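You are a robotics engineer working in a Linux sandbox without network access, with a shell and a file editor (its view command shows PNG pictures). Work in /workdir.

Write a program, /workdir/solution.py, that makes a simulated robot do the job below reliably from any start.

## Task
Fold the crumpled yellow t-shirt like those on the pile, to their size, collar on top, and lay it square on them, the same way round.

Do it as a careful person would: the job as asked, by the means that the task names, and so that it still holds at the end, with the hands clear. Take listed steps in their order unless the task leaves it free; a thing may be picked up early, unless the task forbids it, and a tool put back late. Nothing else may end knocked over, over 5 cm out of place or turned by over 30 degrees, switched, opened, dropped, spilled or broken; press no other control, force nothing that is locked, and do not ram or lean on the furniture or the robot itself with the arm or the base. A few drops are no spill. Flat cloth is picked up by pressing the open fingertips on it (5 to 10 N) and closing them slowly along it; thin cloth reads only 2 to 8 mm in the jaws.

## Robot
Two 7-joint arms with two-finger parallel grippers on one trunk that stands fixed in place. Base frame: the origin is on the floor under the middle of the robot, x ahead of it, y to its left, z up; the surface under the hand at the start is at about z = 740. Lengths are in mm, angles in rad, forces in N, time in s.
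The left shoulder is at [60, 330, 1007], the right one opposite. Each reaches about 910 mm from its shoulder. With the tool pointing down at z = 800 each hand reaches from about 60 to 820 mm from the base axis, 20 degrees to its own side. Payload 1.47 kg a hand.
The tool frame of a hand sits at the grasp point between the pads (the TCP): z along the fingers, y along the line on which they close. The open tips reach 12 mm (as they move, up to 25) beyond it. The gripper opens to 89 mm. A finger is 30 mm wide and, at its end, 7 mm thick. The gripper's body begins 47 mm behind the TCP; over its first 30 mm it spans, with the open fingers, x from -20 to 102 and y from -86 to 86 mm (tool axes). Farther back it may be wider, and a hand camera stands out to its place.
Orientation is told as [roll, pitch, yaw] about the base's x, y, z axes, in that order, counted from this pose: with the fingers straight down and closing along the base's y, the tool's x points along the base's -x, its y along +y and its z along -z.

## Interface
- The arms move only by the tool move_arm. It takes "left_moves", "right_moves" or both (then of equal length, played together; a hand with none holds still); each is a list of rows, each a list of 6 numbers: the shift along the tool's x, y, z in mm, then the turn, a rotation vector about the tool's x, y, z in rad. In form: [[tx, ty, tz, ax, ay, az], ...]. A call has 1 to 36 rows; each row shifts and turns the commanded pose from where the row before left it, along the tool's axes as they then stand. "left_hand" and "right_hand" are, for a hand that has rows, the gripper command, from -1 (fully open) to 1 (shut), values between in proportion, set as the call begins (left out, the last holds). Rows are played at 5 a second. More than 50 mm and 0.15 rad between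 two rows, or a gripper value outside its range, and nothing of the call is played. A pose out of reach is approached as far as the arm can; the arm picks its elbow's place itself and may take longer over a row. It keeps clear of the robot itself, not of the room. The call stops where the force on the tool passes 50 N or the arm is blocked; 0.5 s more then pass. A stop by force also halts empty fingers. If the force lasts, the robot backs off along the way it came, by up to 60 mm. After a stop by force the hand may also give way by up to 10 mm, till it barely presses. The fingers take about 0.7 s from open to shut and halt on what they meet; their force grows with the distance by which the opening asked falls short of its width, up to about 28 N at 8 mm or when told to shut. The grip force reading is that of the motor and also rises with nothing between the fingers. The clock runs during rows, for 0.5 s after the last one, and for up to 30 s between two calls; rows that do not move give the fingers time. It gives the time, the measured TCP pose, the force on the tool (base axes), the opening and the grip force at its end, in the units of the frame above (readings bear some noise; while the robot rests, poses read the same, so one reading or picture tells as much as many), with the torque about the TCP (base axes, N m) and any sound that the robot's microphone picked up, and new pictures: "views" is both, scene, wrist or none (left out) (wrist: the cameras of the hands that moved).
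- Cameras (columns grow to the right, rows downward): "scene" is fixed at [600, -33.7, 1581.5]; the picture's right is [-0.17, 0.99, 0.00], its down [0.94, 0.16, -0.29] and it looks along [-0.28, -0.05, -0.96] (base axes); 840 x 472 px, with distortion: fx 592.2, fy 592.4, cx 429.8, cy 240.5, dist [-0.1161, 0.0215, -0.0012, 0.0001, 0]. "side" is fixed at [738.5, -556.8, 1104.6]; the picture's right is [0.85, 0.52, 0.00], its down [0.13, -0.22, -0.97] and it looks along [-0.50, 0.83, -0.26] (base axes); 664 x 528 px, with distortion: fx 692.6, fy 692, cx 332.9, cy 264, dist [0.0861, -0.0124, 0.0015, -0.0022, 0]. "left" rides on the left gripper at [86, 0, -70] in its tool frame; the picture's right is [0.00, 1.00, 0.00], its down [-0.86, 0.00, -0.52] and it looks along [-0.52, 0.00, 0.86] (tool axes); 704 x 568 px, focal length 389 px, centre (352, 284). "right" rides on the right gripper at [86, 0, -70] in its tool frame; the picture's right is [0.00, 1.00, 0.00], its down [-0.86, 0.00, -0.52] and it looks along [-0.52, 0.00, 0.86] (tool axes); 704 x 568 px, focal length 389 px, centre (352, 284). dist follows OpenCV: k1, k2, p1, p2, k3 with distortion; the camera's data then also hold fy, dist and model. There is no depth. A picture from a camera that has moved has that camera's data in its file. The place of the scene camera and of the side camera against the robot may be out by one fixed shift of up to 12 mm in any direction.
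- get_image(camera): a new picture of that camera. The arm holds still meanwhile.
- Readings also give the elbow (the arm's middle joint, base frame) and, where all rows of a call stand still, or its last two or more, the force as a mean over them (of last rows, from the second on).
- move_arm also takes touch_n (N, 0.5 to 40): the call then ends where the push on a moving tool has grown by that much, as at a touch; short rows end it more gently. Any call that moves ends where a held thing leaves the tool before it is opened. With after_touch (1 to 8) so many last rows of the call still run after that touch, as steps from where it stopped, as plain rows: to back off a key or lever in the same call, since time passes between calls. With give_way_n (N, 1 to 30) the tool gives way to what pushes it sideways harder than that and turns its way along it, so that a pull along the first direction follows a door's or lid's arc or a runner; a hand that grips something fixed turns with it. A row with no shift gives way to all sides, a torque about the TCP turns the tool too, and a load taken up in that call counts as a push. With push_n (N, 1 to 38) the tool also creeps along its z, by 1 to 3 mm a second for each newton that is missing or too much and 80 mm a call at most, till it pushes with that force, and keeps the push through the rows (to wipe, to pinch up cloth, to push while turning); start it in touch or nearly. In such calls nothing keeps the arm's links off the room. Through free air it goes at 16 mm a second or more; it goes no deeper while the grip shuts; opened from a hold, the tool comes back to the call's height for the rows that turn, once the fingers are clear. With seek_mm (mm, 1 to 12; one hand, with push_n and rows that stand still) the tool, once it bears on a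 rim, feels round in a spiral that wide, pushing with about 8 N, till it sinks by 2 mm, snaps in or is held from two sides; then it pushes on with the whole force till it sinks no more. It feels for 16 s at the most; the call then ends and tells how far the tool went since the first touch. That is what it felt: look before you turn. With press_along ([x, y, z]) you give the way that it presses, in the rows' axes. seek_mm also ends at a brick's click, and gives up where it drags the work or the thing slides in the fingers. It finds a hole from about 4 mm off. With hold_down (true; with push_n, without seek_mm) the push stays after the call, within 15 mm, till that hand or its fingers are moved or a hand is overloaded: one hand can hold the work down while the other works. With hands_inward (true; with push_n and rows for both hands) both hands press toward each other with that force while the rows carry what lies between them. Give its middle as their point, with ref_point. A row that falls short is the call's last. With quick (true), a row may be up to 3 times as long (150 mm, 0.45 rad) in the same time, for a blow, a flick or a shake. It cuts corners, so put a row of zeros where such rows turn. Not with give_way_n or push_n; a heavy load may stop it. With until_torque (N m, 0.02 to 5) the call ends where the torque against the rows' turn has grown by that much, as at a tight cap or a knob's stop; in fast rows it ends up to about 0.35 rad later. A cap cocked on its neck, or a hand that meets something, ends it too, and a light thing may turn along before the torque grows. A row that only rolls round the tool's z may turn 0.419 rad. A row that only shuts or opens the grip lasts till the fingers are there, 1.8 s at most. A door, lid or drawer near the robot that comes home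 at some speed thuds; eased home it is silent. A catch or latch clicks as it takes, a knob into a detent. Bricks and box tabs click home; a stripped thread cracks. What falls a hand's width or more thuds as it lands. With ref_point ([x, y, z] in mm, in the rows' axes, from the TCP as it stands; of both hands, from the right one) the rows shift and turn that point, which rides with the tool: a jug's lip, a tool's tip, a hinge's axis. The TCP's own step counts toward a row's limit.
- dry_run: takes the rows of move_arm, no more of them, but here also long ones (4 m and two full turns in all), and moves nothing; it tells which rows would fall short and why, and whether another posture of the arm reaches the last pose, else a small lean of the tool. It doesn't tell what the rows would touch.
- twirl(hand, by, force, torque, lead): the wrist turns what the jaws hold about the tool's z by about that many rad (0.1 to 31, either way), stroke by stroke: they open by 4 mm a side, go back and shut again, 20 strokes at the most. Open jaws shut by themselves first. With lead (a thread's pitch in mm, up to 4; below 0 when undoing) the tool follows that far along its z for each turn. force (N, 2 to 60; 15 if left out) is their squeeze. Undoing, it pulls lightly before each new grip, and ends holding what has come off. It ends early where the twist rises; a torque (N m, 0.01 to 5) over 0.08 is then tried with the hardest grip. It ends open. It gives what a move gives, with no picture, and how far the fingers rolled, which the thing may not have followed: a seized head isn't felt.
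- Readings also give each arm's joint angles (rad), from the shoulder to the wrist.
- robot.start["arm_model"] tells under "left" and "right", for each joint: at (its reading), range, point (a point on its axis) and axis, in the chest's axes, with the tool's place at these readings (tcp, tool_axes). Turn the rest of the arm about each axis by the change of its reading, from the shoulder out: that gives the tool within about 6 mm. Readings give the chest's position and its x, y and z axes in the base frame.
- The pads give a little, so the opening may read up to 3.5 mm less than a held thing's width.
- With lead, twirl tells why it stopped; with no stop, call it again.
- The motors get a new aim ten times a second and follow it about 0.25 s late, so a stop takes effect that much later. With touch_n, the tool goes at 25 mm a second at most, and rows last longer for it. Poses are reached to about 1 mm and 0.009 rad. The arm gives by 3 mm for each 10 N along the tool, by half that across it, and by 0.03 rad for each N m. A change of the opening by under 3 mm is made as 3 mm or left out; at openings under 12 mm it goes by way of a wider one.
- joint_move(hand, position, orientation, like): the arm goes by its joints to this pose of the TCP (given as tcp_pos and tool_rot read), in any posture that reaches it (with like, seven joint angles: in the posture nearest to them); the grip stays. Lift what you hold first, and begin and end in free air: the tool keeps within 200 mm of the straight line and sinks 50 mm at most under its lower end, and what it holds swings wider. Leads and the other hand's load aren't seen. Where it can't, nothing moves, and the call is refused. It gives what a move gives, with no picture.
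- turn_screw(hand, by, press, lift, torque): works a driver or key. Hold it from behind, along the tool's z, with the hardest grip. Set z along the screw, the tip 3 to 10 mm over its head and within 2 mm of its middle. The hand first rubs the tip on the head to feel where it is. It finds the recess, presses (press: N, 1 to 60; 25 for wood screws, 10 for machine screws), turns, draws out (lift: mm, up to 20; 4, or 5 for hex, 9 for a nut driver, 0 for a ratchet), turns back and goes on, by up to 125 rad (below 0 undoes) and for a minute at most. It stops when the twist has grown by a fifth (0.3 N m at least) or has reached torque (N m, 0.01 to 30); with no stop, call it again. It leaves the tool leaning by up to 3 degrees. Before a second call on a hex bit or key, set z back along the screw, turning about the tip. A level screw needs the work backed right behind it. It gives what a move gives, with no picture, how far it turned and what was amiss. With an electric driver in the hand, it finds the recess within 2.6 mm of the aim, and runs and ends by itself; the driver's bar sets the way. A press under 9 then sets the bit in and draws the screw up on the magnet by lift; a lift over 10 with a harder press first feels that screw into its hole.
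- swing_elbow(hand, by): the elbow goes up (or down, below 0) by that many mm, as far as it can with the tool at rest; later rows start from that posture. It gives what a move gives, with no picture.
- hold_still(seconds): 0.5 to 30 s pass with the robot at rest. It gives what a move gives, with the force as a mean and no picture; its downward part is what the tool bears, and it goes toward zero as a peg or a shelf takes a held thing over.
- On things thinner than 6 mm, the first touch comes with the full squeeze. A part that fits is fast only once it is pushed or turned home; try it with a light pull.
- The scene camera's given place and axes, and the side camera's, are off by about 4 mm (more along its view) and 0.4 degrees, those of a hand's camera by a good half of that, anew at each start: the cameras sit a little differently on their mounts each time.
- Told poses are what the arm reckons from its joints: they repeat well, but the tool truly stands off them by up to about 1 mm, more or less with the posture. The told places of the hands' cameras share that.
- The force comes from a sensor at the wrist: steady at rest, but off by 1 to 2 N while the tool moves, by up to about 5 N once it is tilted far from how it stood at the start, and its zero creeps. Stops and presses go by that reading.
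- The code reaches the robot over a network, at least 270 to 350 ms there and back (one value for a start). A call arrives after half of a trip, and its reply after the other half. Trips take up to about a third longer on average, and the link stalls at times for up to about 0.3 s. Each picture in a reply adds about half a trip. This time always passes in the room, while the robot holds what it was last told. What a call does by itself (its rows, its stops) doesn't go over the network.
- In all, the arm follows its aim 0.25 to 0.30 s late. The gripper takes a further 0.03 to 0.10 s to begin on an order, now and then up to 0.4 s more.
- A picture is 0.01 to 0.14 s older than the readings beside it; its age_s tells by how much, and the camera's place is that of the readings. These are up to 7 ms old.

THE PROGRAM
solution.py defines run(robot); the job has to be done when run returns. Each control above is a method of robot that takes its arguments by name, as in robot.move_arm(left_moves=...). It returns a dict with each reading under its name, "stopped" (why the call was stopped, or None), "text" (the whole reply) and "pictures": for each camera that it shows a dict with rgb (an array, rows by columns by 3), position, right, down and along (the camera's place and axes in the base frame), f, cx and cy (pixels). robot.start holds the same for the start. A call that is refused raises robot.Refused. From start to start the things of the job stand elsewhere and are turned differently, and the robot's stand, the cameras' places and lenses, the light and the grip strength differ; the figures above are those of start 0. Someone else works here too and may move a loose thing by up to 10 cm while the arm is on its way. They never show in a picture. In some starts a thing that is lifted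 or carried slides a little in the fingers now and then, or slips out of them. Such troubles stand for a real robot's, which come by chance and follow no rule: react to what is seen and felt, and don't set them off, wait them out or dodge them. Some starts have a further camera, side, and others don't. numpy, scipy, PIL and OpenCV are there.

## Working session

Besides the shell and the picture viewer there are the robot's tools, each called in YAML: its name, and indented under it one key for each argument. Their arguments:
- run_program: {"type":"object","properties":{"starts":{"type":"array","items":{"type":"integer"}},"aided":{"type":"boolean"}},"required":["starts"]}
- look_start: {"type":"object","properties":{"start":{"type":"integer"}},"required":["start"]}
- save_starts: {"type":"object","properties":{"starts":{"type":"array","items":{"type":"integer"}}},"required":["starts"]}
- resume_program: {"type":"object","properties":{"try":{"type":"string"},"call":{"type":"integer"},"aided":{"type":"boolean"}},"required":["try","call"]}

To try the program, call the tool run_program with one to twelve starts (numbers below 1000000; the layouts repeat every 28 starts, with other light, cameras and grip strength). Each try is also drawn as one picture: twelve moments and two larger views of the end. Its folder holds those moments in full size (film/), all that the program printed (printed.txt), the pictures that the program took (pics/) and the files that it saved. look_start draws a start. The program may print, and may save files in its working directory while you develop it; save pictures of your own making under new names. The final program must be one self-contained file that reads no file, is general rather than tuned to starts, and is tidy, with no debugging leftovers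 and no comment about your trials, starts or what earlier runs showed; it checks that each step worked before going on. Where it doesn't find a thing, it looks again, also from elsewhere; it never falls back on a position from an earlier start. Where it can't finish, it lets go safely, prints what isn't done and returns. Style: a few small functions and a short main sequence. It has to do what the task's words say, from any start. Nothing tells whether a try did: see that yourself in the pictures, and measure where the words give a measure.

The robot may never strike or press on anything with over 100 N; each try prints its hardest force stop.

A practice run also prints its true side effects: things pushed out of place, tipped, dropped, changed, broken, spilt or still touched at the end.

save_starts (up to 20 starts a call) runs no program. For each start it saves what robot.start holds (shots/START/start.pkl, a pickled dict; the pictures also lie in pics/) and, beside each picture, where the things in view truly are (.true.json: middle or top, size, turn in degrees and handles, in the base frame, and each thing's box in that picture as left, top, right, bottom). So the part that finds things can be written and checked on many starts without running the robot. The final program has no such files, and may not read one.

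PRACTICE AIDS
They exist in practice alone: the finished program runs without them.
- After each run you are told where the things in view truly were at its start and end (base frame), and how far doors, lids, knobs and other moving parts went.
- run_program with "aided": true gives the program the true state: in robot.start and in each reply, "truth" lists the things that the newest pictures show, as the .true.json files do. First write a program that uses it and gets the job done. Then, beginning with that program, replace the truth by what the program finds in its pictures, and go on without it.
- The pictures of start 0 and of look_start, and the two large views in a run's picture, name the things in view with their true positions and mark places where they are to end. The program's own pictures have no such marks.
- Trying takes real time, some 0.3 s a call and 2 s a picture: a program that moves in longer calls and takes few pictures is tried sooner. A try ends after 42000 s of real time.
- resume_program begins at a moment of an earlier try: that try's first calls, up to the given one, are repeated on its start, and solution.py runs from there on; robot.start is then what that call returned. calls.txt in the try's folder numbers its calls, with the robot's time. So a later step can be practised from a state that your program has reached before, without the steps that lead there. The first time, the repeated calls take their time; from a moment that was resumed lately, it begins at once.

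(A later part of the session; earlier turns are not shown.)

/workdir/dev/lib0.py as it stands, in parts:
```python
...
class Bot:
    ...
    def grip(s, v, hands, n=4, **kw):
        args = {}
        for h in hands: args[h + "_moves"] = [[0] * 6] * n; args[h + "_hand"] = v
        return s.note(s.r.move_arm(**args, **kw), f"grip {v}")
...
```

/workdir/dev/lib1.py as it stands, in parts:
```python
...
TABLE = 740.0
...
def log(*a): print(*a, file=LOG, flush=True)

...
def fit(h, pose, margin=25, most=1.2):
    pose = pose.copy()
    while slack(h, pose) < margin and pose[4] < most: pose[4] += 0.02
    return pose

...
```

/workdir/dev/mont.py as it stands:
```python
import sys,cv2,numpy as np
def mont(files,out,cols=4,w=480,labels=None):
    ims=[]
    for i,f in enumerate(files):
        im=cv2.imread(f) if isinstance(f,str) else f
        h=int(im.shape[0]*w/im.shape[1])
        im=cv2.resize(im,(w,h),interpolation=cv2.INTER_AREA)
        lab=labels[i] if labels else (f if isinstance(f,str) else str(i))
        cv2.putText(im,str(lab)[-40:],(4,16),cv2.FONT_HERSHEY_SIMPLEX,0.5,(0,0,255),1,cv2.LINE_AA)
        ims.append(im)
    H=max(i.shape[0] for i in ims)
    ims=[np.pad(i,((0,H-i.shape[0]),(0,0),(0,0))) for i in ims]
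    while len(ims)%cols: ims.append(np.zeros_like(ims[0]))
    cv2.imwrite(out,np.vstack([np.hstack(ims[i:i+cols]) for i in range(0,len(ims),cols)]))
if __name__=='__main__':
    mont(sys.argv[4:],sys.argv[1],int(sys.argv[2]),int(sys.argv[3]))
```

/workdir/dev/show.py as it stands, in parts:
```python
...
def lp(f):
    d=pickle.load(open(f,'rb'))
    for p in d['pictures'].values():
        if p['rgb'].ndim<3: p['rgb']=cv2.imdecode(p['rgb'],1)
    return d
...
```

View /tmp/v/a.png

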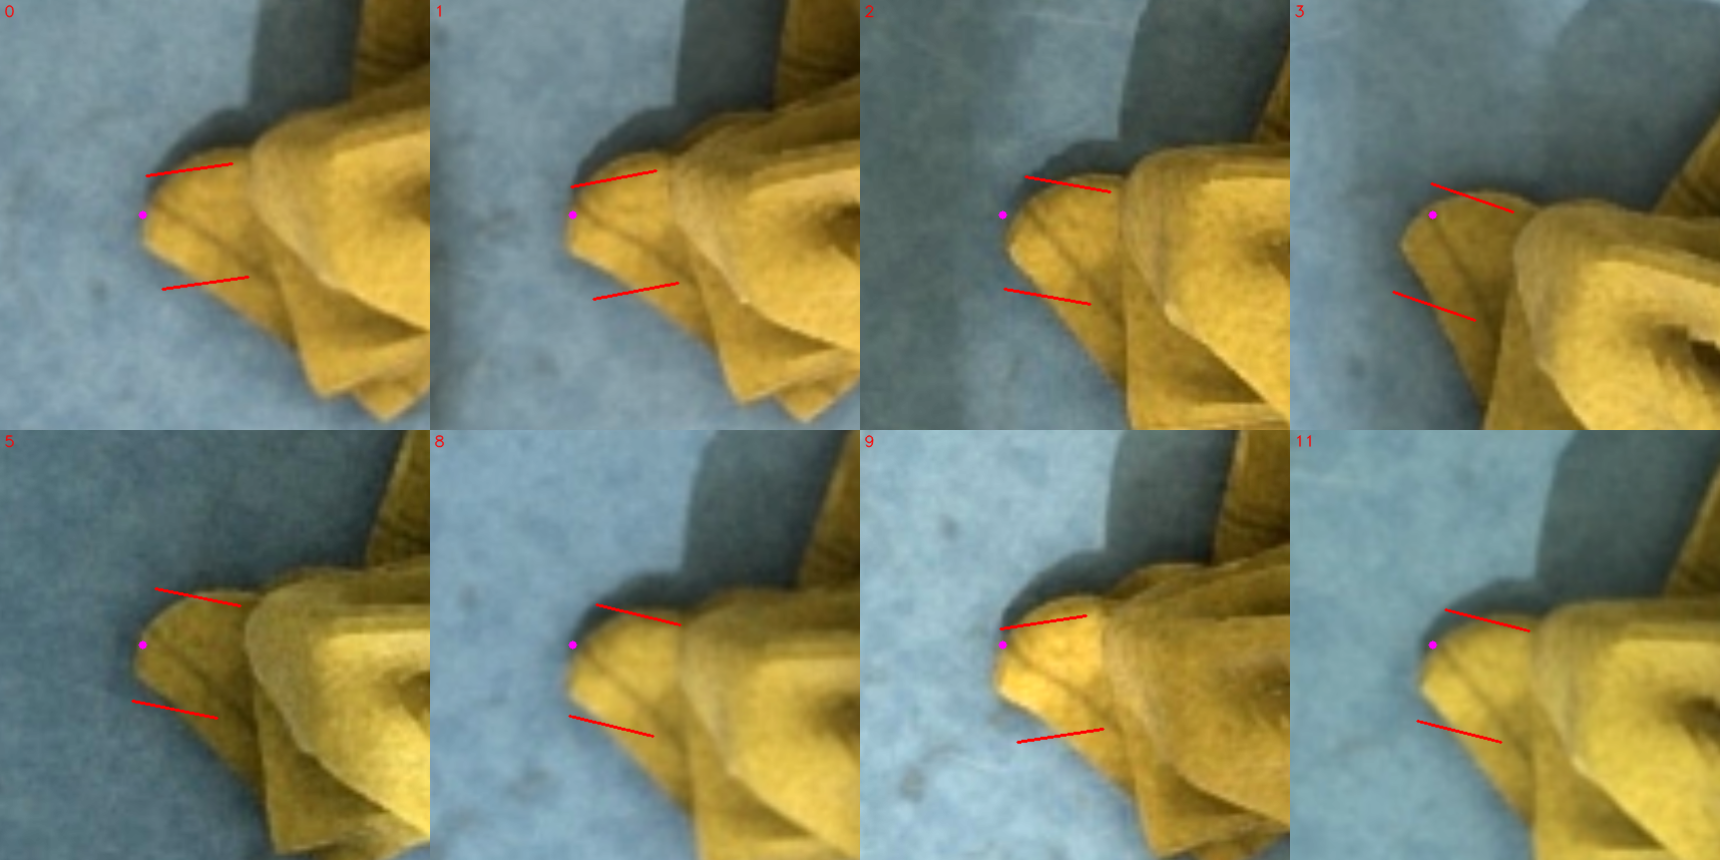

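```bash
cd /workdir; cat > dev/vis2.py <<'E'

CELL = 2.0
GX, GY = np.meshgrid(np.arange(100, 1160, CELL), np.arange(-900, 900, CELL), indexing="ij")
GRID = np.stack([GX, GY], -1).astype(np.float32)
# Half the shirt's outline: mm down from the top of the collar, mm across from the middle.
PATTERN = np.array([(14, 0), (11, 30), (0, 58), (10, 65), (52, 155), (90, 217), (135, 261), (212, 205), (201, 172), (475, 169), (475, 0)], float)
LENGTH = 475

def top_view(pic, z):
    d = np.dstack([GRID, np.full(GX.shape, z, np.float32)]) - np.float32(pic["position"])
    depth = np.maximum(d @ np.float32(pic["along"]), 1)
    u = pic["cx"] + pic["f"] * (d @ np.float32(pic["right"])) / depth
    v = pic["cy"] + pic["f"] * (d @ np.float32(pic["down"])) / depth
    return cv2.remap(cv2.GaussianBlur(pic["rgb"], (0, 0), 0.7), np.float32(u), np.float32(v), cv2.INTER_LINEAR)

def colours(rgb):
    r, g, b = np.moveaxis(np.log(rgb.astype(np.float32) + 6), -1, 0)
    warm = (r + g) / 2 - b
    return {"yellow": (warm > 0.5) & (g - r < 0.05), "green": (warm > 0.45) & (g - r > 0.15),
            "teal": (g - r > 0.4) & (g - b > -0.03) & (warm < 0.3), "blue": (b - r > 0.12) & (b - g > 0.02)}

def blob(mask, gap=3):
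    """largest patch, holes filled"""
    m = cv2.morphologyEx(cv2.medianBlur(np.uint8(mask), 3), cv2.MORPH_CLOSE, np.ones((gap, gap), np.uint8))
    cs = cv2.findContours(m, cv2.RETR_EXTERNAL, cv2.CHAIN_APPROX_NONE)[0]
    out = np.zeros_like(m)
    if cs: cv2.drawContours(out, [max(cs, key=cv2.contourArea)], 0, 1, -1)
    return out > 0

def seen(pics, z):
    return [colours(top_view(p, z)) for c, p in pics.items() if c in HANDS]

def shirt_mask(pics, z=744):
    views = seen(pics, z)
    yellow = np.any([v["yellow"] for v in views], 0); green = np.any([v["green"] for v in views], 0)
    clear = np.any([v["blue"] | v["teal"] for v in views], 0)
    m = blob((yellow | green) & ~clear)
    return m, m & green

def tip(pts, towards, inset=18):
    p = pts[np.argmax(towards)]
    d = p - pts[np.linalg.norm(pts - p, axis=1) < 55].mean(0); d /= np.linalg.norm(d)
    return p - inset * d, float(np.arctan2(d[1], d[0]))

def find_room(pics):
    views = seen(pics, TABLE + 35)
    teal = blob(np.any([v["teal"] for v in views], 0) & ~np.any([v["blue"] for v in views], 0), 5)
    return cv2.minAreaRect(GRID[teal])

def trace(corners, step=8):
    return np.vstack([np.linspace(a, b, max(1, round(np.linalg.norm(b - a) / step)), endpoint=False) for a, b in zip(corners, corners[1:])])

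def place(fit, pts):
    c, s = np.cos(fit[2]), np.sin(fit[2])
    return np.asarray(pts, float) @ np.array([[c, s], [-s, c]]) + fit[:2]

def match(mask, edge, inner):
    """Where a piece of the pattern lies on the outline: (x, y, turn) and each point's miss."""
    m = np.uint8(mask)
    depth = CELL * (cv2.distanceTransform(m, cv2.DIST_L2, 5) - cv2.distanceTransform(1 - m, cv2.DIST_L2, 5))
    def at(p, order=1): return ndimage.map_coordinates(depth, np.moveaxis((p - GRID[0, 0]) / CELL, -1, 0), order=order, mode="nearest")
    rim = GRID[mask & ~ndimage.binary_erosion(mask)][::3]
    tries = []
    for a in np.radians(np.arange(0, 360, 3)):
        turned = place([0, 0, a], np.vstack([edge, inner]))
        for k in (len(edge) // 4, 3 * len(edge) // 4):
            d = at(rim[:, None] + (turned - turned[k]), 0)
            cost = np.minimum(np.abs(d[:, :len(edge)]), 20).mean(1) + 20 * (d[:, len(edge):] < 0).mean(1)
            tries.append((cost.min(), *(rim[cost.argmin()] - turned[k]), a))
    fits = [optimize.least_squares(lambda f: at(place(f, edge)), t[1:], loss="cauchy", f_scale=3, x_scale=[1, 1, 0.005], diff_step=None) for t in sorted(tries)[:6]]
    best = min(fits, key=lambda f: f.cost)
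    return best.x, best.fun

def both(p): return np.vstack([p, p * [1, -1]])

def find_shoulder(mask):
    out = []
    for s in (1, -1):
        edge = trace(np.vstack([PATTERN[3:0:-1] * [1, -1], PATTERN[:8]])) * [1, s]
        f, miss = match(mask, edge, np.array([(60, 0), (80, 100), (140, 190)]) * [1, s])
        out.append((np.minimum(np.abs(miss), 15).mean(), s, f))
    return sorted(out, key=lambda t: t[0])

def find_body(mask, half=169):
    top = trace(np.vstack([PATTERN[:4], [10 + (min(half, 150) - 75) * 0.467, min(half, 150) - 10]]), 6)
    low = trace(np.array([(230 if half > 150 else 60, half), (LENGTH, half), (LENGTH, 0)], float), 14)
    f, miss = match(mask, np.vstack([both(top), both(low)]), both(np.array([(80., 60), (400, 60)])))
    n, k = len(top), len(low)
    return f, miss[:2 * n], miss[2 * n:]
E
cat > /tmp/t.py <<'E'
import sys,time; sys.path.insert(0,'/workdir/dev')
from show import *
from scipy import ndimage, optimize
HANDS=('left','right'); TABLE=740
exec(open('/workdir/dev/vis2.py').read())
ims=[]
for f in sorted(glob.glob('runs/006_start*/v04_diag.pkl'))+['runs/005_start8/v04_diag.pkl','runs/005_start0/v06_hem.pkl','runs/006_start0/v08_hem.pkl','runs/006_start0/v12_corner_right.pkl']:
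    d=lp(f); m,g=shirt_mask(d['pictures']); t=time.time()
    if m.sum()<1000: continue
    im=np.dstack([m*120,m*160,m*160]).astype(np.uint8)
    if 'diag' in f:
        r=find_shoulder(m); print(f,[(round(a,1),s) for a,s,_ in r],round(time.time()-t,2)); F=r[0][2]
    else:
        F,a,b=find_body(m,169 if 'hem' in f else 105); print(f,np.abs(a).mean(),np.abs(b).mean(),round(time.time()-t,2))
    for p in place(F,both(trace(PATTERN))): cv2.circle(im,tuple(((p-GRID[0,0])/CELL)[::-1].astype(int).tolist()),1,(0,0,255),-1)
    ims.append(im[20:400,220:720][::-1,::-1].copy())
mont(ims,'/tmp/v/a.png',4,420)
E
python /tmp/t.py
```

```text
runs/006_start0/v04_diag.pkl [(np.float32(3.9), -1), (np.float32(5.8), 1)] 0.29
runs/006_start1/v04_diag.pkl [(np.float32(3.0), -1), (np.float32(5.6), 1)] 0.28
runs/006_start10/v04_diag.pkl [(np.float32(10.7), -1), (np.float32(10.9), 1)] 0.14
runs/006_start11/v04_diag.pkl [(np.float32(2.9), -1), (np.float32(5.0), 1)] 0.26
runs/006_start2/v04_diag.pkl [(np.float32(1.5), -1), (np.float32(6.6), 1)] 0.29
runs/006_start3/v04_diag.pkl [(np.float32(4.5), -1), (np.float32(6.4), 1)] 0.24
runs/006_start4/v04_diag.pkl [(np.float32(4.4), -1), (np.float32(6.7), 1)] 0.24
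runs/006_start5/v04_diag.pkl [(np.float32(2.4), -1), (np.float32(4.6), 1)] 0.28
runs/006_start6/v04_diag.pkl [(np.float32(8.2), 1), (np.float32(8.6), -1)] 0.17
runs/006_start7/v04_diag.pkl [(np.float32(9.8), 1), (np.float32(10.9), -1)] 0.18
runs/006_start8/v04_diag.pkl [(np.float32(3.3), -1), (np.float32(6.5), 1)] 0.28
runs/006_start9/v04_diag.pkl [(np.float32(3.2), -1), (np.float32(6.0), 1)] 0.25
runs/005_start8/v04_diag.pkl [(np.float32(3.8), -1), (np.float32(6.3), 1)] 0.29
runs/005_start0/v06_hem.pkl 5.416377 7.2183156 0.25
runs/006_start0/v08_hem.pkl 4.5234966 34.447094 0.23
runs/006_start0/v12_corner_right.pkl 5.565309 15.458369 0.19
```

View /tmp/v/a.png

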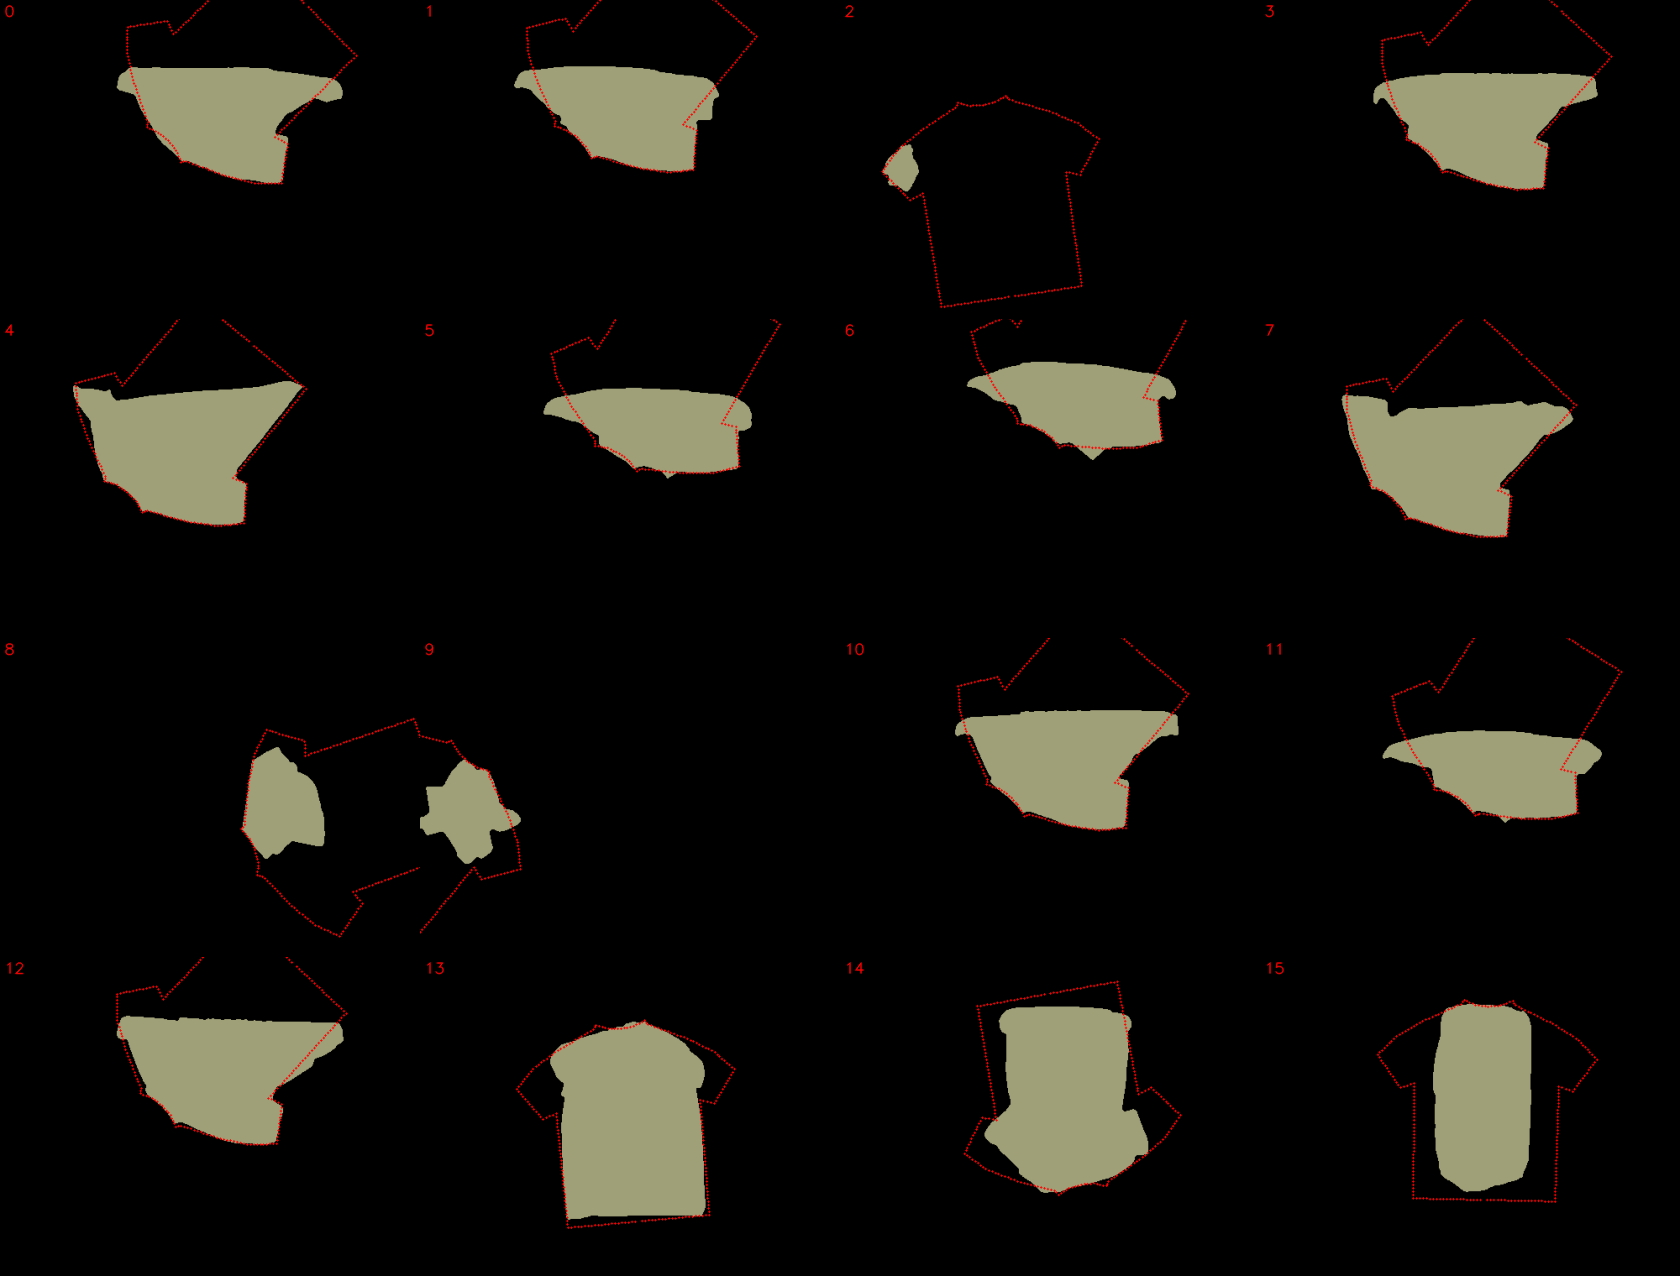

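```bash
cd /workdir; cat > dev/lib2.py <<'E'
import time, pickle, json, os, re
import numpy as np, cv2
from scipy import ndimage, optimize
from scipy.spatial.transform import Rotation as Rot

HANDS = ("left", "right")
SIDE = {"left": 1, "right": -1}
FLIP = np.diag([1.0, -1.0, -1.0])
TABLE = 740.0
TIP = 25.0
PI = np.pi
LOG = open('log.txt', 'a')
def log(*a): print(*a, file=LOG, flush=True)
START = int((re.findall(r'start(\d+)', os.getcwd()) or [0])[0])
GHOST = False

def U(a): return np.array([np.cos(a), np.sin(a)])
def ang(v): return float(np.arctan2(v[1], v[0]))
def UP(z): return np.array([0, 0, z, 0, 0, 0.0])
def near_to(a, ref, period=2 * PI): return a + period * np.round((ref - a) / period)
def radial(h, p): return ang([p[0] - 60, p[1] - 330 * SIDE[h]])

def frame(pose):
    """pose = tip x,y,z, heading, lean, roll -> TCP, R"""
    x, y, z, head, lean, roll = pose
    R = Rot.from_euler("ZXY", [head, roll, -lean]).as_matrix() @ FLIP
    return np.array([x, y, z]) - TIP * R[:, 2], R

def angles(R):
    head, roll, pitch = Rot.from_matrix(R @ FLIP).as_euler("ZXY")
    return head, -pitch, roll

def P(x, y, z, head=0.0, lean=0.0, roll=0.0):
    return np.array([x, y, z, head, lean, roll], float)

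def slack(h, pose):
    p, R = frame(pose); z = R[:, 2]
    d = p - 247 * z - np.array([60, 330 * SIDE[h], 1007.0])
    a = d @ z; r = np.linalg.norm(d - a * z)
    return 649 - np.hypot(a, r - 76)

def fit(h, pose, margin=20, axes=(4, 5)):
    pose = pose.copy()
    for _ in range(70):
        now = slack(h, pose)
        if now >= margin: break
        g = np.array([slack(h, pose + 0.01 * np.eye(6)[i]) - now if i in axes else 0 for i in range(6)])
        if np.linalg.norm(g) < 0.15: break
        pose += 0.025 * g / np.linalg.norm(g)
    return pose

def grip_value(mm): return float(np.clip(1 - 2 * mm / 89, -1, 1))

class Bot:
    def __init__(s, robot):
        s.r = robot; s.last = dict(robot.start); s.t0 = time.time(); s.n = 0; s.k = 0
        s.pose = {}; s.truth = {}
        s.take(robot.start)
        for h in HANDS: s.sync(h)
    def take(s, rep):
        for t in rep.get('truth') or []: s.truth[t['name'].replace('folded ', '').split()[0]] = t
    def sync(s, h):
        R = Rot.from_euler("xyz", s.last[h + "_tool_rot"]).as_matrix() @ np.diag([-1.0, 1.0, -1.0])
        p = np.array(s.last[h + "_tcp_pos"]) + TIP * R[:, 2]
        head, lean, roll = angles(R)
        s.pose[h] = P(*p, near_to(head, radial(h, p) + SIDE[h] * s.last[h + "_joint angles"][6]), lean, roll)
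    def note(s, rep, what="", hands=HANDS):
        s.last.update(rep); s.n += 1; L = s.last; s.take(rep)
        log(f"[{s.n}] {what} t={L['t']} real={time.time()-s.t0:.0f}",
            *[f"| {h[0]} {np.round(s.pose[h][:3]).astype(int).tolist()} {np.round(s.pose[h][3:],2).tolist()} F{L[h+'_ft_force']} o{L[h+'_opening']}" + (f" J{L[h+'_joint angles']}" if GHOST else '') for h in hands])
        extra = [l for l in rep.get('text', '').split('\n') if not l.startswith(('left_', 'right_', 't:', 'chest')) and 'joints allow' not in l and 'so far' not in l]
        if extra: log('      !', ' / '.join(extra)[:400])
        y = s.truth.get('yellow')
        if y and not GHOST: log('      truth', np.array(y['own_corners']).astype(int).tolist(), 'neck', np.array(y['neck']).astype(int).tolist(), 'top', y['top_z'], 'open', y['lies_open'])
        return rep
    def go(s, left=None, right=None, step=48, turn=0.14, grip=None, rest=0, what="", **kw):
        goals = {h: np.atleast_2d(g) for h, g in (("left", left), ("right", right)) if g is not None}
        paths = {h: [s.pose[h]] for h in goals}
        N = len(next(iter(goals.values())))
        steps = np.broadcast_to(step, N)
        for i in range(N):
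            n = 1
            for h in goals:
                d = goals[h][i] - paths[h][-1]; ang = np.linalg.norm(d[3:]) * (1.25 if np.count_nonzero(np.abs(d[3:]) > 0.02) > 1 else 1)
                n = max(n, int(np.ceil((np.linalg.norm(d[:3]) + TIP * np.linalg.norm(d[4:])) / steps[i])), int(np.ceil(ang / turn)))
            for h in goals: paths[h] += list(np.linspace(paths[h][-1], goals[h][i], n + 1)[1:])
        for h in goals: paths[h] += [paths[h][-1]] * rest
        N = len(next(iter(paths.values()))) - 1; views = kw.pop('views', None)
        for a in range(0, N, 36):
            args = {}
            for h in goals:
                fr = [frame(q + UP(95 * GHOST * (q[2] < 900))) for q in paths[h][a:a + 37]] if False else [frame(q) for q in paths[h][a:a + 37]]
                args[h + "_moves"] = [[*map(float, R.T @ (q - p)), *map(float, Rot.from_matrix(R.T @ Q).as_rotvec())] for (p, R), (q, Q) in zip(fr, fr[1:])]
                g = grip.get(h) if isinstance(grip, dict) else grip
                if g is not None: args[h + "_hand"] = grip_value(g)
                s.pose[h] = paths[h][min(a + 36, N)].copy()
            if views and a + 36 >= N: args['views'] = views
            rep = s.r.move_arm(**args, **kw); s.last.update(rep)
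            for h in goals:
                if rep["stopped"] or 'push_n' in kw or np.linalg.norm(frame(s.pose[h])[0] - rep[h + "_tcp_pos"]) > 6: s.sync(h)
            s.note(rep, what, goals)
            if rep["stopped"]: break
        return rep
    def still(s, hands, n=2, **kw):
        return s.go(**{h: s.pose[h] for h in hands}, rest=n - 1, **kw)
    def save(s, rep, name):
        s.k += 1
        pics = {c: dict(p, rgb=cv2.imencode('.jpg', p['rgb'], [1, 97])[1]) for c, p in rep['pictures'].items()}
        pickle.dump(dict(pictures=pics, truth=s.truth, call=s.n, pose=s.pose), open(f'v{s.k:02d}_{name}.pkl', 'wb'))
    def snap(s, name, camera='side'):
        if not GHOST and camera in s.r.start['pictures']: s.n += 1; s.save(s.r.get_image(camera=camera), name)

def view_pose(h, target, apart=150):
    """camera looks at the work area from its own side"""
    s = SIDE[h]
    aim = np.array([target[0], target[1] + s * apart, 740.0]); home = np.array([400, s * 250, 1200])
    for k in np.arange(0, 1, 0.04):
        cam = (1 - k) * (aim + [0, 0, 590]) + k * home
        turn = Rot.align_vectors([aim - cam], [[0, 0, -1]])[0].as_matrix()
        R = turn @ frame(P(0, 0, 0, -s * np.pi / 2, 0.33))[1]
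        pose = P(*(cam - R @ [86, 0, -70 - TIP]), *angles(R))
        if slack(h, pose) > 25: break
    return pose

def look(b, c, name, hands=HANDS, apart=150):
    rep = b.go(**{h: view_pose(h, c, apart) for h in hands}, grip=89, views=None if GHOST else 'wrist', what='look ' + name)
    if not GHOST: b.save(rep, name)
    return rep
E
cat > dev/e5.py <<'E'

PILES={0:(491,-438),1:(491,-338),2:(541,-338),3:(491,-538),4:(541,-488),5:(491,-338),6:(541,-338),7:(441,-88),8:(491,-438),9:(441,-488),10:(491,-638),11:(491,-438),12:(441,-338),13:(591,-438),14:(491,-238),15:(491,-438),16:(541,-388),17:(441,-388),18:(491,-638),19:(491,-438),20:(491,-488),21:(441,-188),22:(441,-288),23:(591,-538),24:(441,-388),25:(491,-438),26:(591,-438),27:(641,-288)}
LAY = np.array([(1.0, 1.04), (0.79, 0.93), (0.54, 0.70), (0.29, 0.38), (0.10, 0.11)])

def pinch_pose(h, xy, head, lean=0.0):
    q = fit(h, P(xy[0], xy[1], TABLE + 8, head, lean), 12, (4,))
    q[2] += 15 * abs(np.sin(q[4]))
    return q

def pinch(b, pose, width=40, push=6):
    b.go(**{h: [fit(h, q + UP(80)), q] for h, q in pose.items()}, grip=width, what='to pinch')
    if GHOST: return
    b.still(pose, 3, push_n=push, what='press')
    b.still(pose, 1, push_n=push, grip=0, what='shut')

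def release(b, hands, width=30, back=45):
    b.still(hands, 1, grip=width, what='open')
    out = {h: b.pose[h] - back * np.r_[frame(b.pose[h])[1][:, 2], 0, 0, 0] for h in hands}
    b.go(**{h: [fit(h, q), fit(h, q + UP(60))] for h, q in out.items()}, what='up')

class Hold:
    """Both hands on one taut line of the cloth."""
    def __init__(s, b, straighten=False):
        s.b = b; s.measure()
        s.offs = {h: b.pose[h][3] - s.angle for h in HANDS}
        if straighten: s.offs = {h: near_to(0, o, PI) for h, o in s.offs.items()}
        s.lean = {h: 0 if straighten else b.pose[h][4] for h in HANDS}
    def measure(s):
        l, r = (s.b.pose[h][:2] for h in HANDS)
        s.mid, s.width, s.angle = (l + r) / 2, np.linalg.norm(l - r), near_to(ang(l - r), PI / 2)
    def at(s, mid, z, angle=None, tilt=0.0):
        angle = s.angle if angle is None else angle
        return {h: fit(h, P(*(mid + SIDE[h] * s.width / 2 * U(angle)), TABLE + z, angle + s.offs[h], s.lean[h], -tilt * np.cos(s.offs[h]))) for h in HANDS}
    def go(s, stations, **kw):
        poses = [s.at(*t) for t in stations]
        return s.b.go(**{h: [p[h] for p in poses] for h in HANDS}, **kw)
    def stretch(s, guess):
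        b = s.b
        if GHOST: s.width = guess; return
        b.go(**{h: b.pose[h] + np.r_[SIDE[h] * 130 * U(s.angle), 0, 0, 0, 0] for h in HANDS}, step=5, touch_n=3, what='stretch')
        s.measure(); s.width -= 5; log('width', s.width)

def spread(b, start, end, drop, guess, tilt):
    hold = Hold(b, True); hold.width = min(hold.width, guess - 40)
    b.go(**{h: [fit(h, b.pose[h] + UP(70)), q] for h, q in hold.at(start, drop * 1.04, PI / 2).items()}, what='lift')
    hold.measure(); hold.stretch(guess); b.snap('hang')
    hold.go([(end + t * (start - end), z * drop, PI / 2, tilt * (1 - t)) for t, z in LAY] + [(end, 14, PI / 2, tilt)], step=40, what='lay')
    return hold.width

def outline(b, c, name, hands=HANDS, apart=150):
    rep = look(b, c, name, hands, apart)
    if GHOST: return None, None
    m, g = shirt_mask(rep['pictures']); log('area', m.sum() * 4, 'green', g.sum() * 4)
    return m, g

def line_pinch(b, p, q, width, push=6, heads=(-PI / 2, PI / 2), lean=(0, 0)):
    a = ang(p - q)
    pinch(b, {h: pinch_pose(h, xy, near_to(a, ref, PI), l) for h, xy, ref, l in zip(HANDS, (p, q), heads, lean)}, width, push)

def fold_side(b, body, s, half, drag, tilt, width, sweep):
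    p, q = place(body, [(10 + (half - 65) * 0.467 + 17, s * half), (LENGTH - 17, s * half)])
    line_pinch(b, p, q, width)
    hold = Hold(b); hold.width += 3
    out = s * U(body[2] + PI / 2); t = -tilt * np.sign(out @ U(hold.angle - PI / 2)); m = hold.mid
    hold.go([(m - 30 * out, 75, None, 0), (m - 110 * out, 160, None, t / 2), (m - 185 * out, 165, None, t)], step=35, rest=1, what='fold up'); b.snap('tent')
    hold.go([(m - 140 * out, 140, None, t), (m - 75 * out, 70, None, t), (m - 30 * out, 24, None, t), (m + (drag - 8) * out, 17, None, t)], step=25, what='fold down')
    if sweep:
        b.still(HANDS, 1, grip=26, what='open')
        hold.go([(m + (drag + 45) * out, 15, None, t), (m + (drag + 55) * out, 90, None, t)], step=25, what='sweep')
    else: release(b, HANDS)

def run(robot):
    global TABLE
    b = Bot(robot); k = ORDER.index(START) if START in ORDER else START
    keep = k % 2; tilt = (0.0, 0.35, 0.65)[k % 3]; width = (26, 40)[k // 6 % 2]; sweep = k // 3 % 2; peel = k // 2 % 2; turned = k % 4 == 3
    log('variant', dict(keep=keep, tilt=tilt, width=width, sweep=sweep, peel=peel, turned=turned))
    m, _ = shirt_mask(robot.start['pictures'])
    rep = look(b, (520, GRID[m].mean(0)[1] - 100), 'start')
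    if GHOST:
        pile = np.array(PILES[START % 28], float); TABLE = 830; pts = GRID[m]; first = np.array(b.truth['yellow']['own_corners'][3][:2]), 1.5
    else:
        rect = find_room(rep['pictures']); pile = np.array(rect[0]); log(rect)
        pts = GRID[shirt_mask(rep['pictures'])[0]]; first = tip(pts, np.linalg.norm(pts - pts.mean(0), axis=1))
    near = pile[0] - 251; yc = float(np.clip(0, pile[1] + 410, pile[1] + 550))
    b.go(right=P(380, min(yc - 330, -250), 1100, 0.8, 0.2))
    pinch(b, {'left': pinch_pose('left', first[0], near_to(first[1], 0))})
    p0, p1 = np.array([max(near + 70, 310), yc - 60]), np.array([min(near + 600, 860), yc + 260]); a = ang(p1 - p0)
    b.go(left=[b.pose['left'] + UP(100), fit('left', P(*p0, 740 + 600, 0, 1.0))], rest=2, what='lift')
    b.go(left=[fit('left', P(*(p0 + t * (p1 - p0)), 740 + z, a * t, 1.0)) for t, z in ((0.33, 560), (0.66, 490), (1, 400))], step=40, what='drag')
    m, _ = outline(b, p1 - 330 * U(a), 'tail', ['right'], 120)
    tail = (p1 - 330 * U(a), a + PI) if GHOST else tip(GRID[m], np.linalg.norm(GRID[m] - p1, axis=1))
    pinch(b, {'right': pinch_pose('right', tail[0], near_to(tail[1], 0.8, PI))})
    x1 = max(near + 70, 310)
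    spread(b, np.array([min(x1 + 400, 740), yc]), np.array([x1, yc]), 350, 560, 0.1)
    free = ['left'] if keep else HANDS
    release(b, free)
    m, g = outline(b, (x1 + 150, yc), 'diag', free, 30 if keep else 150)
    if GHOST: p, q = np.array([x1 + 290, yc]), np.array([x1, yc - 270])
    else:
        (miss, s, body), other = find_shoulder(m); log('shoulder', miss, s, body, other[0])
        if miss > 5: return
        p = place(body, (70, s * 152)); pts = GRID[m]; q = tip(pts, pts @ [-0.5, -1])[0]
    if keep: pinch(b, {'left': pinch_pose('left', p, near_to(ang(p - b.pose['right'][:2]), -PI / 2, PI))})
    else: line_pinch(b, p, q, 40, heads=(-2.2, 0.9))
    x1 = max(near + 400, 690)
    spread(b, np.array([max(x1 - 470, 270), yc - 15]), np.array([x1, yc - 15]), 420, 395, 0)
    release(b, HANDS)
    c = (x1 - 170, yc)
    m, g = outline(b, c, 'flat')
    if GHOST: body = np.array([x1 - 155, yc + 240, -PI / 2])
    else:
        body, top, low = find_body(m); log('body', body, np.abs(top).mean(), np.abs(low).mean())
        if np.abs(top).mean() > 12 or abs(np.sin(body[2]) + 1) > 0.1: return
    drag = float(np.clip(body[0] - 103 - max(near + 50, 330), 0, 110))
    fold_side(b, body, -1, 103, drag, tilt, width, sweep)
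    m, g = outline(b, (c[0] - drag, yc), 'fold1')
    body[:2] -= (drag + 8) * U(body[2] + PI / 2)
    if not GHOST:
        body, top, low = find_body(m, (169, 105)); log('body', body, np.abs(top).mean(), np.abs(low).mean())
    fold_side(b, body, 1, 103, 0, min(tilt, 0.55), width, sweep)
    m, g = outline(b, (c[0] - drag, yc), 'fold2')
    u0, v0, v1 = LENGTH / 2, -105, 105
    if not GHOST:
        body, top, low = find_body(m, (105, 105)); log('body', body, np.abs(top).mean(), np.abs(low).mean())
        u, v = (GRID[m] - body[:2]) @ U(body[2]), (GRID[m] - body[:2]) @ U(body[2] + PI / 2)
        u0 = (np.percentile(u, 0.2) + np.percentile(u, 99)) / 2; v0, v1 = np.percentile(v[np.abs(u - u0) < 15], [0.5, 99.5]); log('spine', u0, v0, v1)
    p, q = place(body, [(u0, v0 + 17), (u0, v1 - 17)])
    line_pinch(b, p, q, width + 10, 7, (0, 0), (0.35, 0))
    hold = Hold(b); hold.width += 3; up = -U(body[2]); m0 = hold.mid; TOP = 41 - 60 * GHOST
    shift = 200 * up * peel if peel else 0 * up
    hold.go([(m0 + 0.2 * shift, 90, None), (m0 + 0.6 * shift, 190, None), (m0 + shift, 260, None)], step=30, rest=2, what='spine up'); b.snap('spine')
    end = pile + [-108, 0]; turn = 0.8 * turned
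    def station(t, z, tl=0.0):
        a = turn * min(1, t * 1.3); corner = end + [0, hold.width / 2] + 260 * t * U(turn)
        return corner - hold.width / 2 * U(PI / 2 + a), TOP + z, PI / 2 + a, tl
    hold.go([station(1, 262)], step=30, turn=0.11, rest=3, what='carry'); b.snap('carry'); b.snap('carry2', 'scene')
    hold.go([station(t, z * 232, tilt * 0.6 * (1 - t)) for t, z in LAY] + [station(0, 24, tilt * 0.6)], step=25, what='lay on')
    release(b, HANDS, 36)
    b.go(left=P(400, max(pile[1] + 450, 50), 1100, -PI / 2, 0.3))
    look(b, pile, 'end', ['right'], 0); b.snap('end')

ORDER = [0, 1, 2, 5, 6, 8, 11, 12, 16, 17, 19, 24]
E
python - <<'E'
s=open('/workdir/dev/vis2.py').read()
s=s[:s.index('def find_body')]+'''def find_body(mask, halves=(169, 169)):
    """halves: how far the cloth reaches on the pattern's + and - side"""
    tops, lows = [], []
    for s, half in zip((1, -1), halves):
        v = min(half, 150) - 10
        tops.append(trace(np.vstack([PATTERN[:4], [10 + (v - 65) * 0.467, v]]), 6) * [1, s])
        lows.append(trace(np.array([(230 if half > 150 else 60, half), (LENGTH, half), (LENGTH, 0)], float), 14) * [1, s])
    f, miss = match(mask, np.vstack(tops + lows), both(np.array([(80., 60), (400, 60)])))
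    n = sum(map(len, tops))
    return f, miss[:n], miss[n:]
'''
open('/workdir/dev/vis2.py','w').write(s)
E
cat > dev/mk.sh <<'E'
#!/bin/bash
cat /workdir/dev/lib2.py /workdir/dev/vis2.py $1 > /workdir/solution.py
if [ "$2" = ghost ]; then echo "GHOST = True" >> /workdir/solution.py; fi
E
dev/mk.sh dev/e5.py ghost; python -c "import ast;ast.parse(open('solution.py').read())"
```

```text
(no output)
```

run_program:
  starts: [0,1,2,5,6,8,11,12,16,17,19,24]
  aided: true

```text
start 0: the program ran to its end; ended at 128 s after 38 calls; force stops 0; side effects: none; picture: runs/007_start0/film.png
truly, at the start (base frame, mm): yellow t-shirt middle [562.0, -3.0, 766.0], its own corners (two of the hem, then the upper outer ends) [[510.0, -34.0, 746.0], [530.0, 16.0, 742.0], [576.0, -35.0, 741.0], [540.0, 141.0, 747.0]], the middle of its top edge [596.0, 40.0, 742.0], 20% lying open
truly, at the end (base frame, mm): yellow t-shirt middle [562.0, -3.0, 766.0], its own corners (two of the hem, then the upper outer ends) [[510.0, -34.0, 746.0], [530.0, 16.0, 742.0], [576.0, -35.0, 741.0], [540.0, 141.0, 747.0]], the middle of its top edge [596.0, 40.0, 742.0], 20% lying open

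start 1: the program ran to its end; ended at 122 s after 39 calls; force stops 0; side effects: none; picture: runs/007_start1/film.png
truly, at the start (base frame, mm): yellow t-shirt middle [471.0, 67.0, 766.0], its own corners (two of the hem, then the upper outer ends) [[419.0, 37.0, 746.0], [439.0, 87.0, 742.0], [485.0, 35.0, 741.0], [450.0, 211.0, 747.0]], the middle of its top edge [506.0, 110.0, 742.0], 20% lying open; folded teal t-shirt middle [491.0, -338.0, 771.0], turned -89.0 degrees; folded grey t-shirt middle [489.0, -346.0, 750.0], turned -91.0 degrees
truly, at the end (base frame, mm): yellow t-shirt middle [471.0, 67.0, 766.0], its own corners (two of the hem, then the upper outer ends) [[419.0, 37.0, 746.0], [439.0, 87.0, 742.0], [485.0, 35.0, 741.0], [450.0, 211.0, 747.0]], the middle of its top edge [506.0, 110.0, 742.0], 20% lying open

start 2: the program ran to its end; ended at 124 s after 39 calls; force stops 0; side effects: none; picture: runs/007_start2/film.png
truly, at the start (base frame, mm): yellow t-shirt middle [632.0, 141.0, 766.0], its own corners (two of the hem, then the upper outer ends) [[574.0, 125.0, 746.0], [606.0, 168.0, 742.0], [638.0, 107.0, 741.0], [648.0, 287.0, 747.0]], the middle of its top edge [676.0, 175.0, 742.0], 21% lying open; folded teal t-shirt middle [541.0, -338.0, 771.0], turned -89.0 degrees; folded grey t-shirt middle [539.0, -346.0, 750.0], turned -91.0 degrees
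truly, at the end (base frame, mm): yellow t-shirt middle [632.0, 141.0, 766.0], its own corners (two of the hem, then the upper outer ends) [[574.0, 125.0, 746.0], [606.0, 168.0, 742.0], [638.0, 107.0, 741.0], [648.0, 287.0, 747.0]], the middle of its top edge [676.0, 175.0, 742.0], 21% lying open

start 5: the program ran to its end; ended at 118 s after 39 calls; force stops 0; side effects: none; picture: runs/007_start5/film.png
truly, at the start (base frame, mm): yellow t-shirt middle [496.0, 166.0, 766.0], its own corners (two of the hem, then the upper outer ends) [[440.0, 145.0, 746.0], [469.0, 191.0, 742.0], [505.0, 132.0, 741.0], [501.0, 312.0, 747.0]], the middle of its top edge [538.0, 202.0, 742.0], 20% lying open; folded teal t-shirt middle [491.0, -338.0, 771.0], turned -89.0 degrees; folded grey t-shirt middle [489.0, -346.0, 750.0], turned -91.0 degrees
truly, at the end (base frame, mm): yellow t-shirt middle [496.0, 166.0, 766.0], its own corners (two of the hem, then the upper outer ends) [[440.0, 145.0, 746.0], [469.0, 191.0, 742.0], [505.0, 132.0, 741.0], [501.0, 312.0, 747.0]], the middle of its top edge [538.0, 202.0, 742.0], 20% lying open

start 6: the program ran to its end; ended at 136 s after 39 calls; force stops 0; side effects: none; picture: runs/007_start6/film.png
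truly, at the start (base frame, mm): yellow t-shirt middle [533.0, 54.0, 766.0], its own corners (two of the hem, then the upper outer ends) [[479.0, 29.0, 746.0], [504.0, 77.0, 742.0], [544.0, 21.0, 741.0], [526.0, 200.0, 747.0]], the middle of its top edge [572.0, 94.0, 742.0], 21% lying open; folded teal t-shirt middle [541.0, -338.0, 771.0], turned -89.0 degrees; folded grey t-shirt middle [539.0, -346.0, 750.0], turned -91.0 degrees
truly, at the end (base frame, mm): yellow t-shirt middle [533.0, 54.0, 766.0], its own corners (two of the hem, then the upper outer ends) [[479.0, 29.0, 746.0], [504.0, 77.0, 742.0], [544.0, 21.0, 741.0], [526.0, 200.0, 747.0]], the middle of its top edge [572.0, 94.0, 742.0], 21% lying open

start 8: the program ran to its end; ended at 122 s after 38 calls; force stops 0; side effects: none; picture: runs/007_start8/film.png
truly, at the start (base frame, mm): yellow t-shirt middle [483.0, -25.0, 766.0], its own corners (two of the hem, then the upper outer ends) [[427.0, -44.0, 746.0], [456.0, 0.0, 742.0], [491.0, -59.0, 741.0], [492.0, 120.0, 747.0]], the middle of its top edge [526.0, 10.0, 742.0], 20% lying open; folded teal t-shirt middle [491.0, -438.0, 771.0], turned -89.0 degrees; folded grey t-shirt middle [489.0, -446.0, 750.0], turned -91.0 degrees
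truly, at the end (base frame, mm): yellow t-shirt middle [483.0, -25.0, 766.0], its own corners (two of the hem, then the upper outer ends) [[427.0, -44.0, 746.0], [456.0, 0.0, 742.0], [491.0, -59.0, 741.0], [492.0, 120.0, 747.0]], the middle of its top edge [526.0, 10.0, 742.0], 20% lying open

start 11: the program ran to its end; ended at 128 s after 38 calls; force stops 0; side effects: none; picture: runs/007_start11/film.png
truly, at the start (base frame, mm): yellow t-shirt middle [583.0, -15.0, 766.0], its own corners (two of the hem, then the upper outer ends) [[525.0, -28.0, 746.0], [559.0, 13.0, 742.0], [588.0, -49.0, 741.0], [606.0, 130.0, 747.0]], the middle of its top edge [629.0, 17.0, 742.0], 20% lying open; folded teal t-shirt middle [491.0, -438.0, 771.0], turned -89.0 degrees; folded grey t-shirt middle [489.0, -446.0, 750.0], turned -91.0 degrees
truly, at the end (base frame, mm): yellow t-shirt middle [583.0, -15.0, 766.0], its own corners (two of the hem, then the upper outer ends) [[525.0, -28.0, 746.0], [559.0, 13.0, 742.0], [588.0, -49.0, 741.0], [606.0, 130.0, 747.0]], the middle of its top edge [629.0, 17.0, 742.0], 20% lying open

start 12: the program ran to its end; ended at 123 s after 38 calls; force stops 1, the hardest at 64 N; side effects: none; picture: runs/007_start12/film.png
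truly, at the start (base frame, mm): yellow t-shirt middle [484.0, 50.0, 766.0], its own corners (two of the hem, then the upper outer ends) [[433.0, 19.0, 746.0], [452.0, 69.0, 742.0], [499.0, 18.0, 741.0], [461.0, 194.0, 747.0]], the middle of its top edge [518.0, 94.0, 742.0], 20% lying open; folded teal t-shirt middle [441.0, -338.0, 771.0], turned -89.0 degrees
truly, at the end (base frame, mm): yellow t-shirt middle [484.0, 50.0, 766.0], its own corners (two of the hem, then the upper outer ends) [[433.0, 19.0, 746.0], [452.0, 69.0, 742.0], [499.0, 18.0, 741.0], [461.0, 194.0, 747.0]], the middle of its top edge [518.0, 94.0, 742.0], 20% lying open

start 16: the program ran to its end; ended at 128 s after 38 calls; force stops 0; side effects: none; picture: runs/007_start16/film.png
truly, at the start (base frame, mm): yellow t-shirt middle [561.0, 4.0, 766.0], its own corners (two of the hem, then the upper outer ends) [[502.0, -1.0, 746.0], [541.0, 35.0, 742.0], [560.0, -31.0, 741.0], [604.0, 144.0, 747.0]], the middle of its top edge [611.0, 28.0, 742.0], 20% lying open; folded teal t-shirt middle [541.0, -388.0, 771.0], turned -89.0 degrees
truly, at the end (base frame, mm): yellow t-shirt middle [561.0, 4.0, 766.0], its own corners (two of the hem, then the upper outer ends) [[502.0, -1.0, 746.0], [541.0, 35.0, 742.0], [560.0, -31.0, 741.0], [604.0, 144.0, 747.0]], the middle of its top edge [611.0, 28.0, 742.0], 20% lying open

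start 17: the program ran to its end; ended at 126 s after 38 calls; force stops 0; side effects: none; picture: runs/007_start17/film.png
truly, at the start (base frame, mm): yellow t-shirt middle [553.0, 94.0, 766.0], its own corners (two of the hem, then the upper outer ends) [[509.0, 54.0, 746.0], [518.0, 107.0, 742.0], [574.0, 66.0, 741.0], [503.0, 231.0, 747.0]], the middle of its top edge [578.0, 144.0, 742.0], 20% lying open; folded teal t-shirt middle [441.0, -388.0, 771.0], turned -89.0 degrees; folded grey t-shirt middle [439.0, -396.0, 750.0], turned -91.0 degrees
truly, at the end (base frame, mm): yellow t-shirt middle [553.0, 94.0, 766.0], its own corners (two of the hem, then the upper outer ends) [[509.0, 54.0, 746.0], [518.0, 107.0, 742.0], [574.0, 66.0, 741.0], [503.0, 231.0, 747.0]], the middle of its top edge [578.0, 144.0, 742.0], 20% lying open

start 19: the program ran to its end; ended at 128 s after 38 calls; force stops 0; side effects: none; picture: runs/007_start19/film.png
truly, at the start (base frame, mm): yellow t-shirt middle [462.0, -10.0, 766.0], its own corners (two of the hem, then the upper outer ends) [[418.0, -50.0, 746.0], [427.0, 3.0, 742.0], [483.0, -38.0, 741.0], [412.0, 127.0, 747.0]], the middle of its top edge [487.0, 40.0, 742.0], 21% lying open; folded teal t-shirt middle [491.0, -438.0, 771.0], turned -89.0 degrees
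truly, at the end (base frame, mm): yellow t-shirt middle [462.0, -10.0, 766.0], its own corners (two of the hem, then the upper outer ends) [[418.0, -50.0, 746.0], [427.0, 3.0, 742.0], [483.0, -38.0, 741.0], [412.0, 127.0, 747.0]], the middle of its top edge [487.0, 40.0, 742.0], 21% lying open

start 24: the program ran to its end; ended at 123 s after 38 calls; force stops 0; side effects: none; picture: runs/007_start24/film.png
truly, at the start (base frame, mm): yellow t-shirt middle [508.0, 65.0, 766.0], its own corners (two of the hem, then the upper outer ends) [[448.0, 66.0, 746.0], [492.0, 98.0, 742.0], [503.0, 30.0, 741.0], [566.0, 199.0, 747.0]], the middle of its top edge [560.0, 83.0, 742.0], 20% lying open; folded teal t-shirt middle [441.0, -388.0, 771.0], turned -89.0 degrees; folded grey t-shirt middle [439.0, -396.0, 750.0], turned -91.0 degrees
truly, at the end (base frame, mm): yellow t-shirt middle [508.0, 65.0, 766.0], its own corners (two of the hem, then the upper outer ends) [[448.0, 66.0, 746.0], [492.0, 98.0, 742.0], [503.0, 30.0, 741.0], [566.0, 199.0, 747.0]], the middle of its top edge [560.0, 83.0, 742.0], 20% lying open
```

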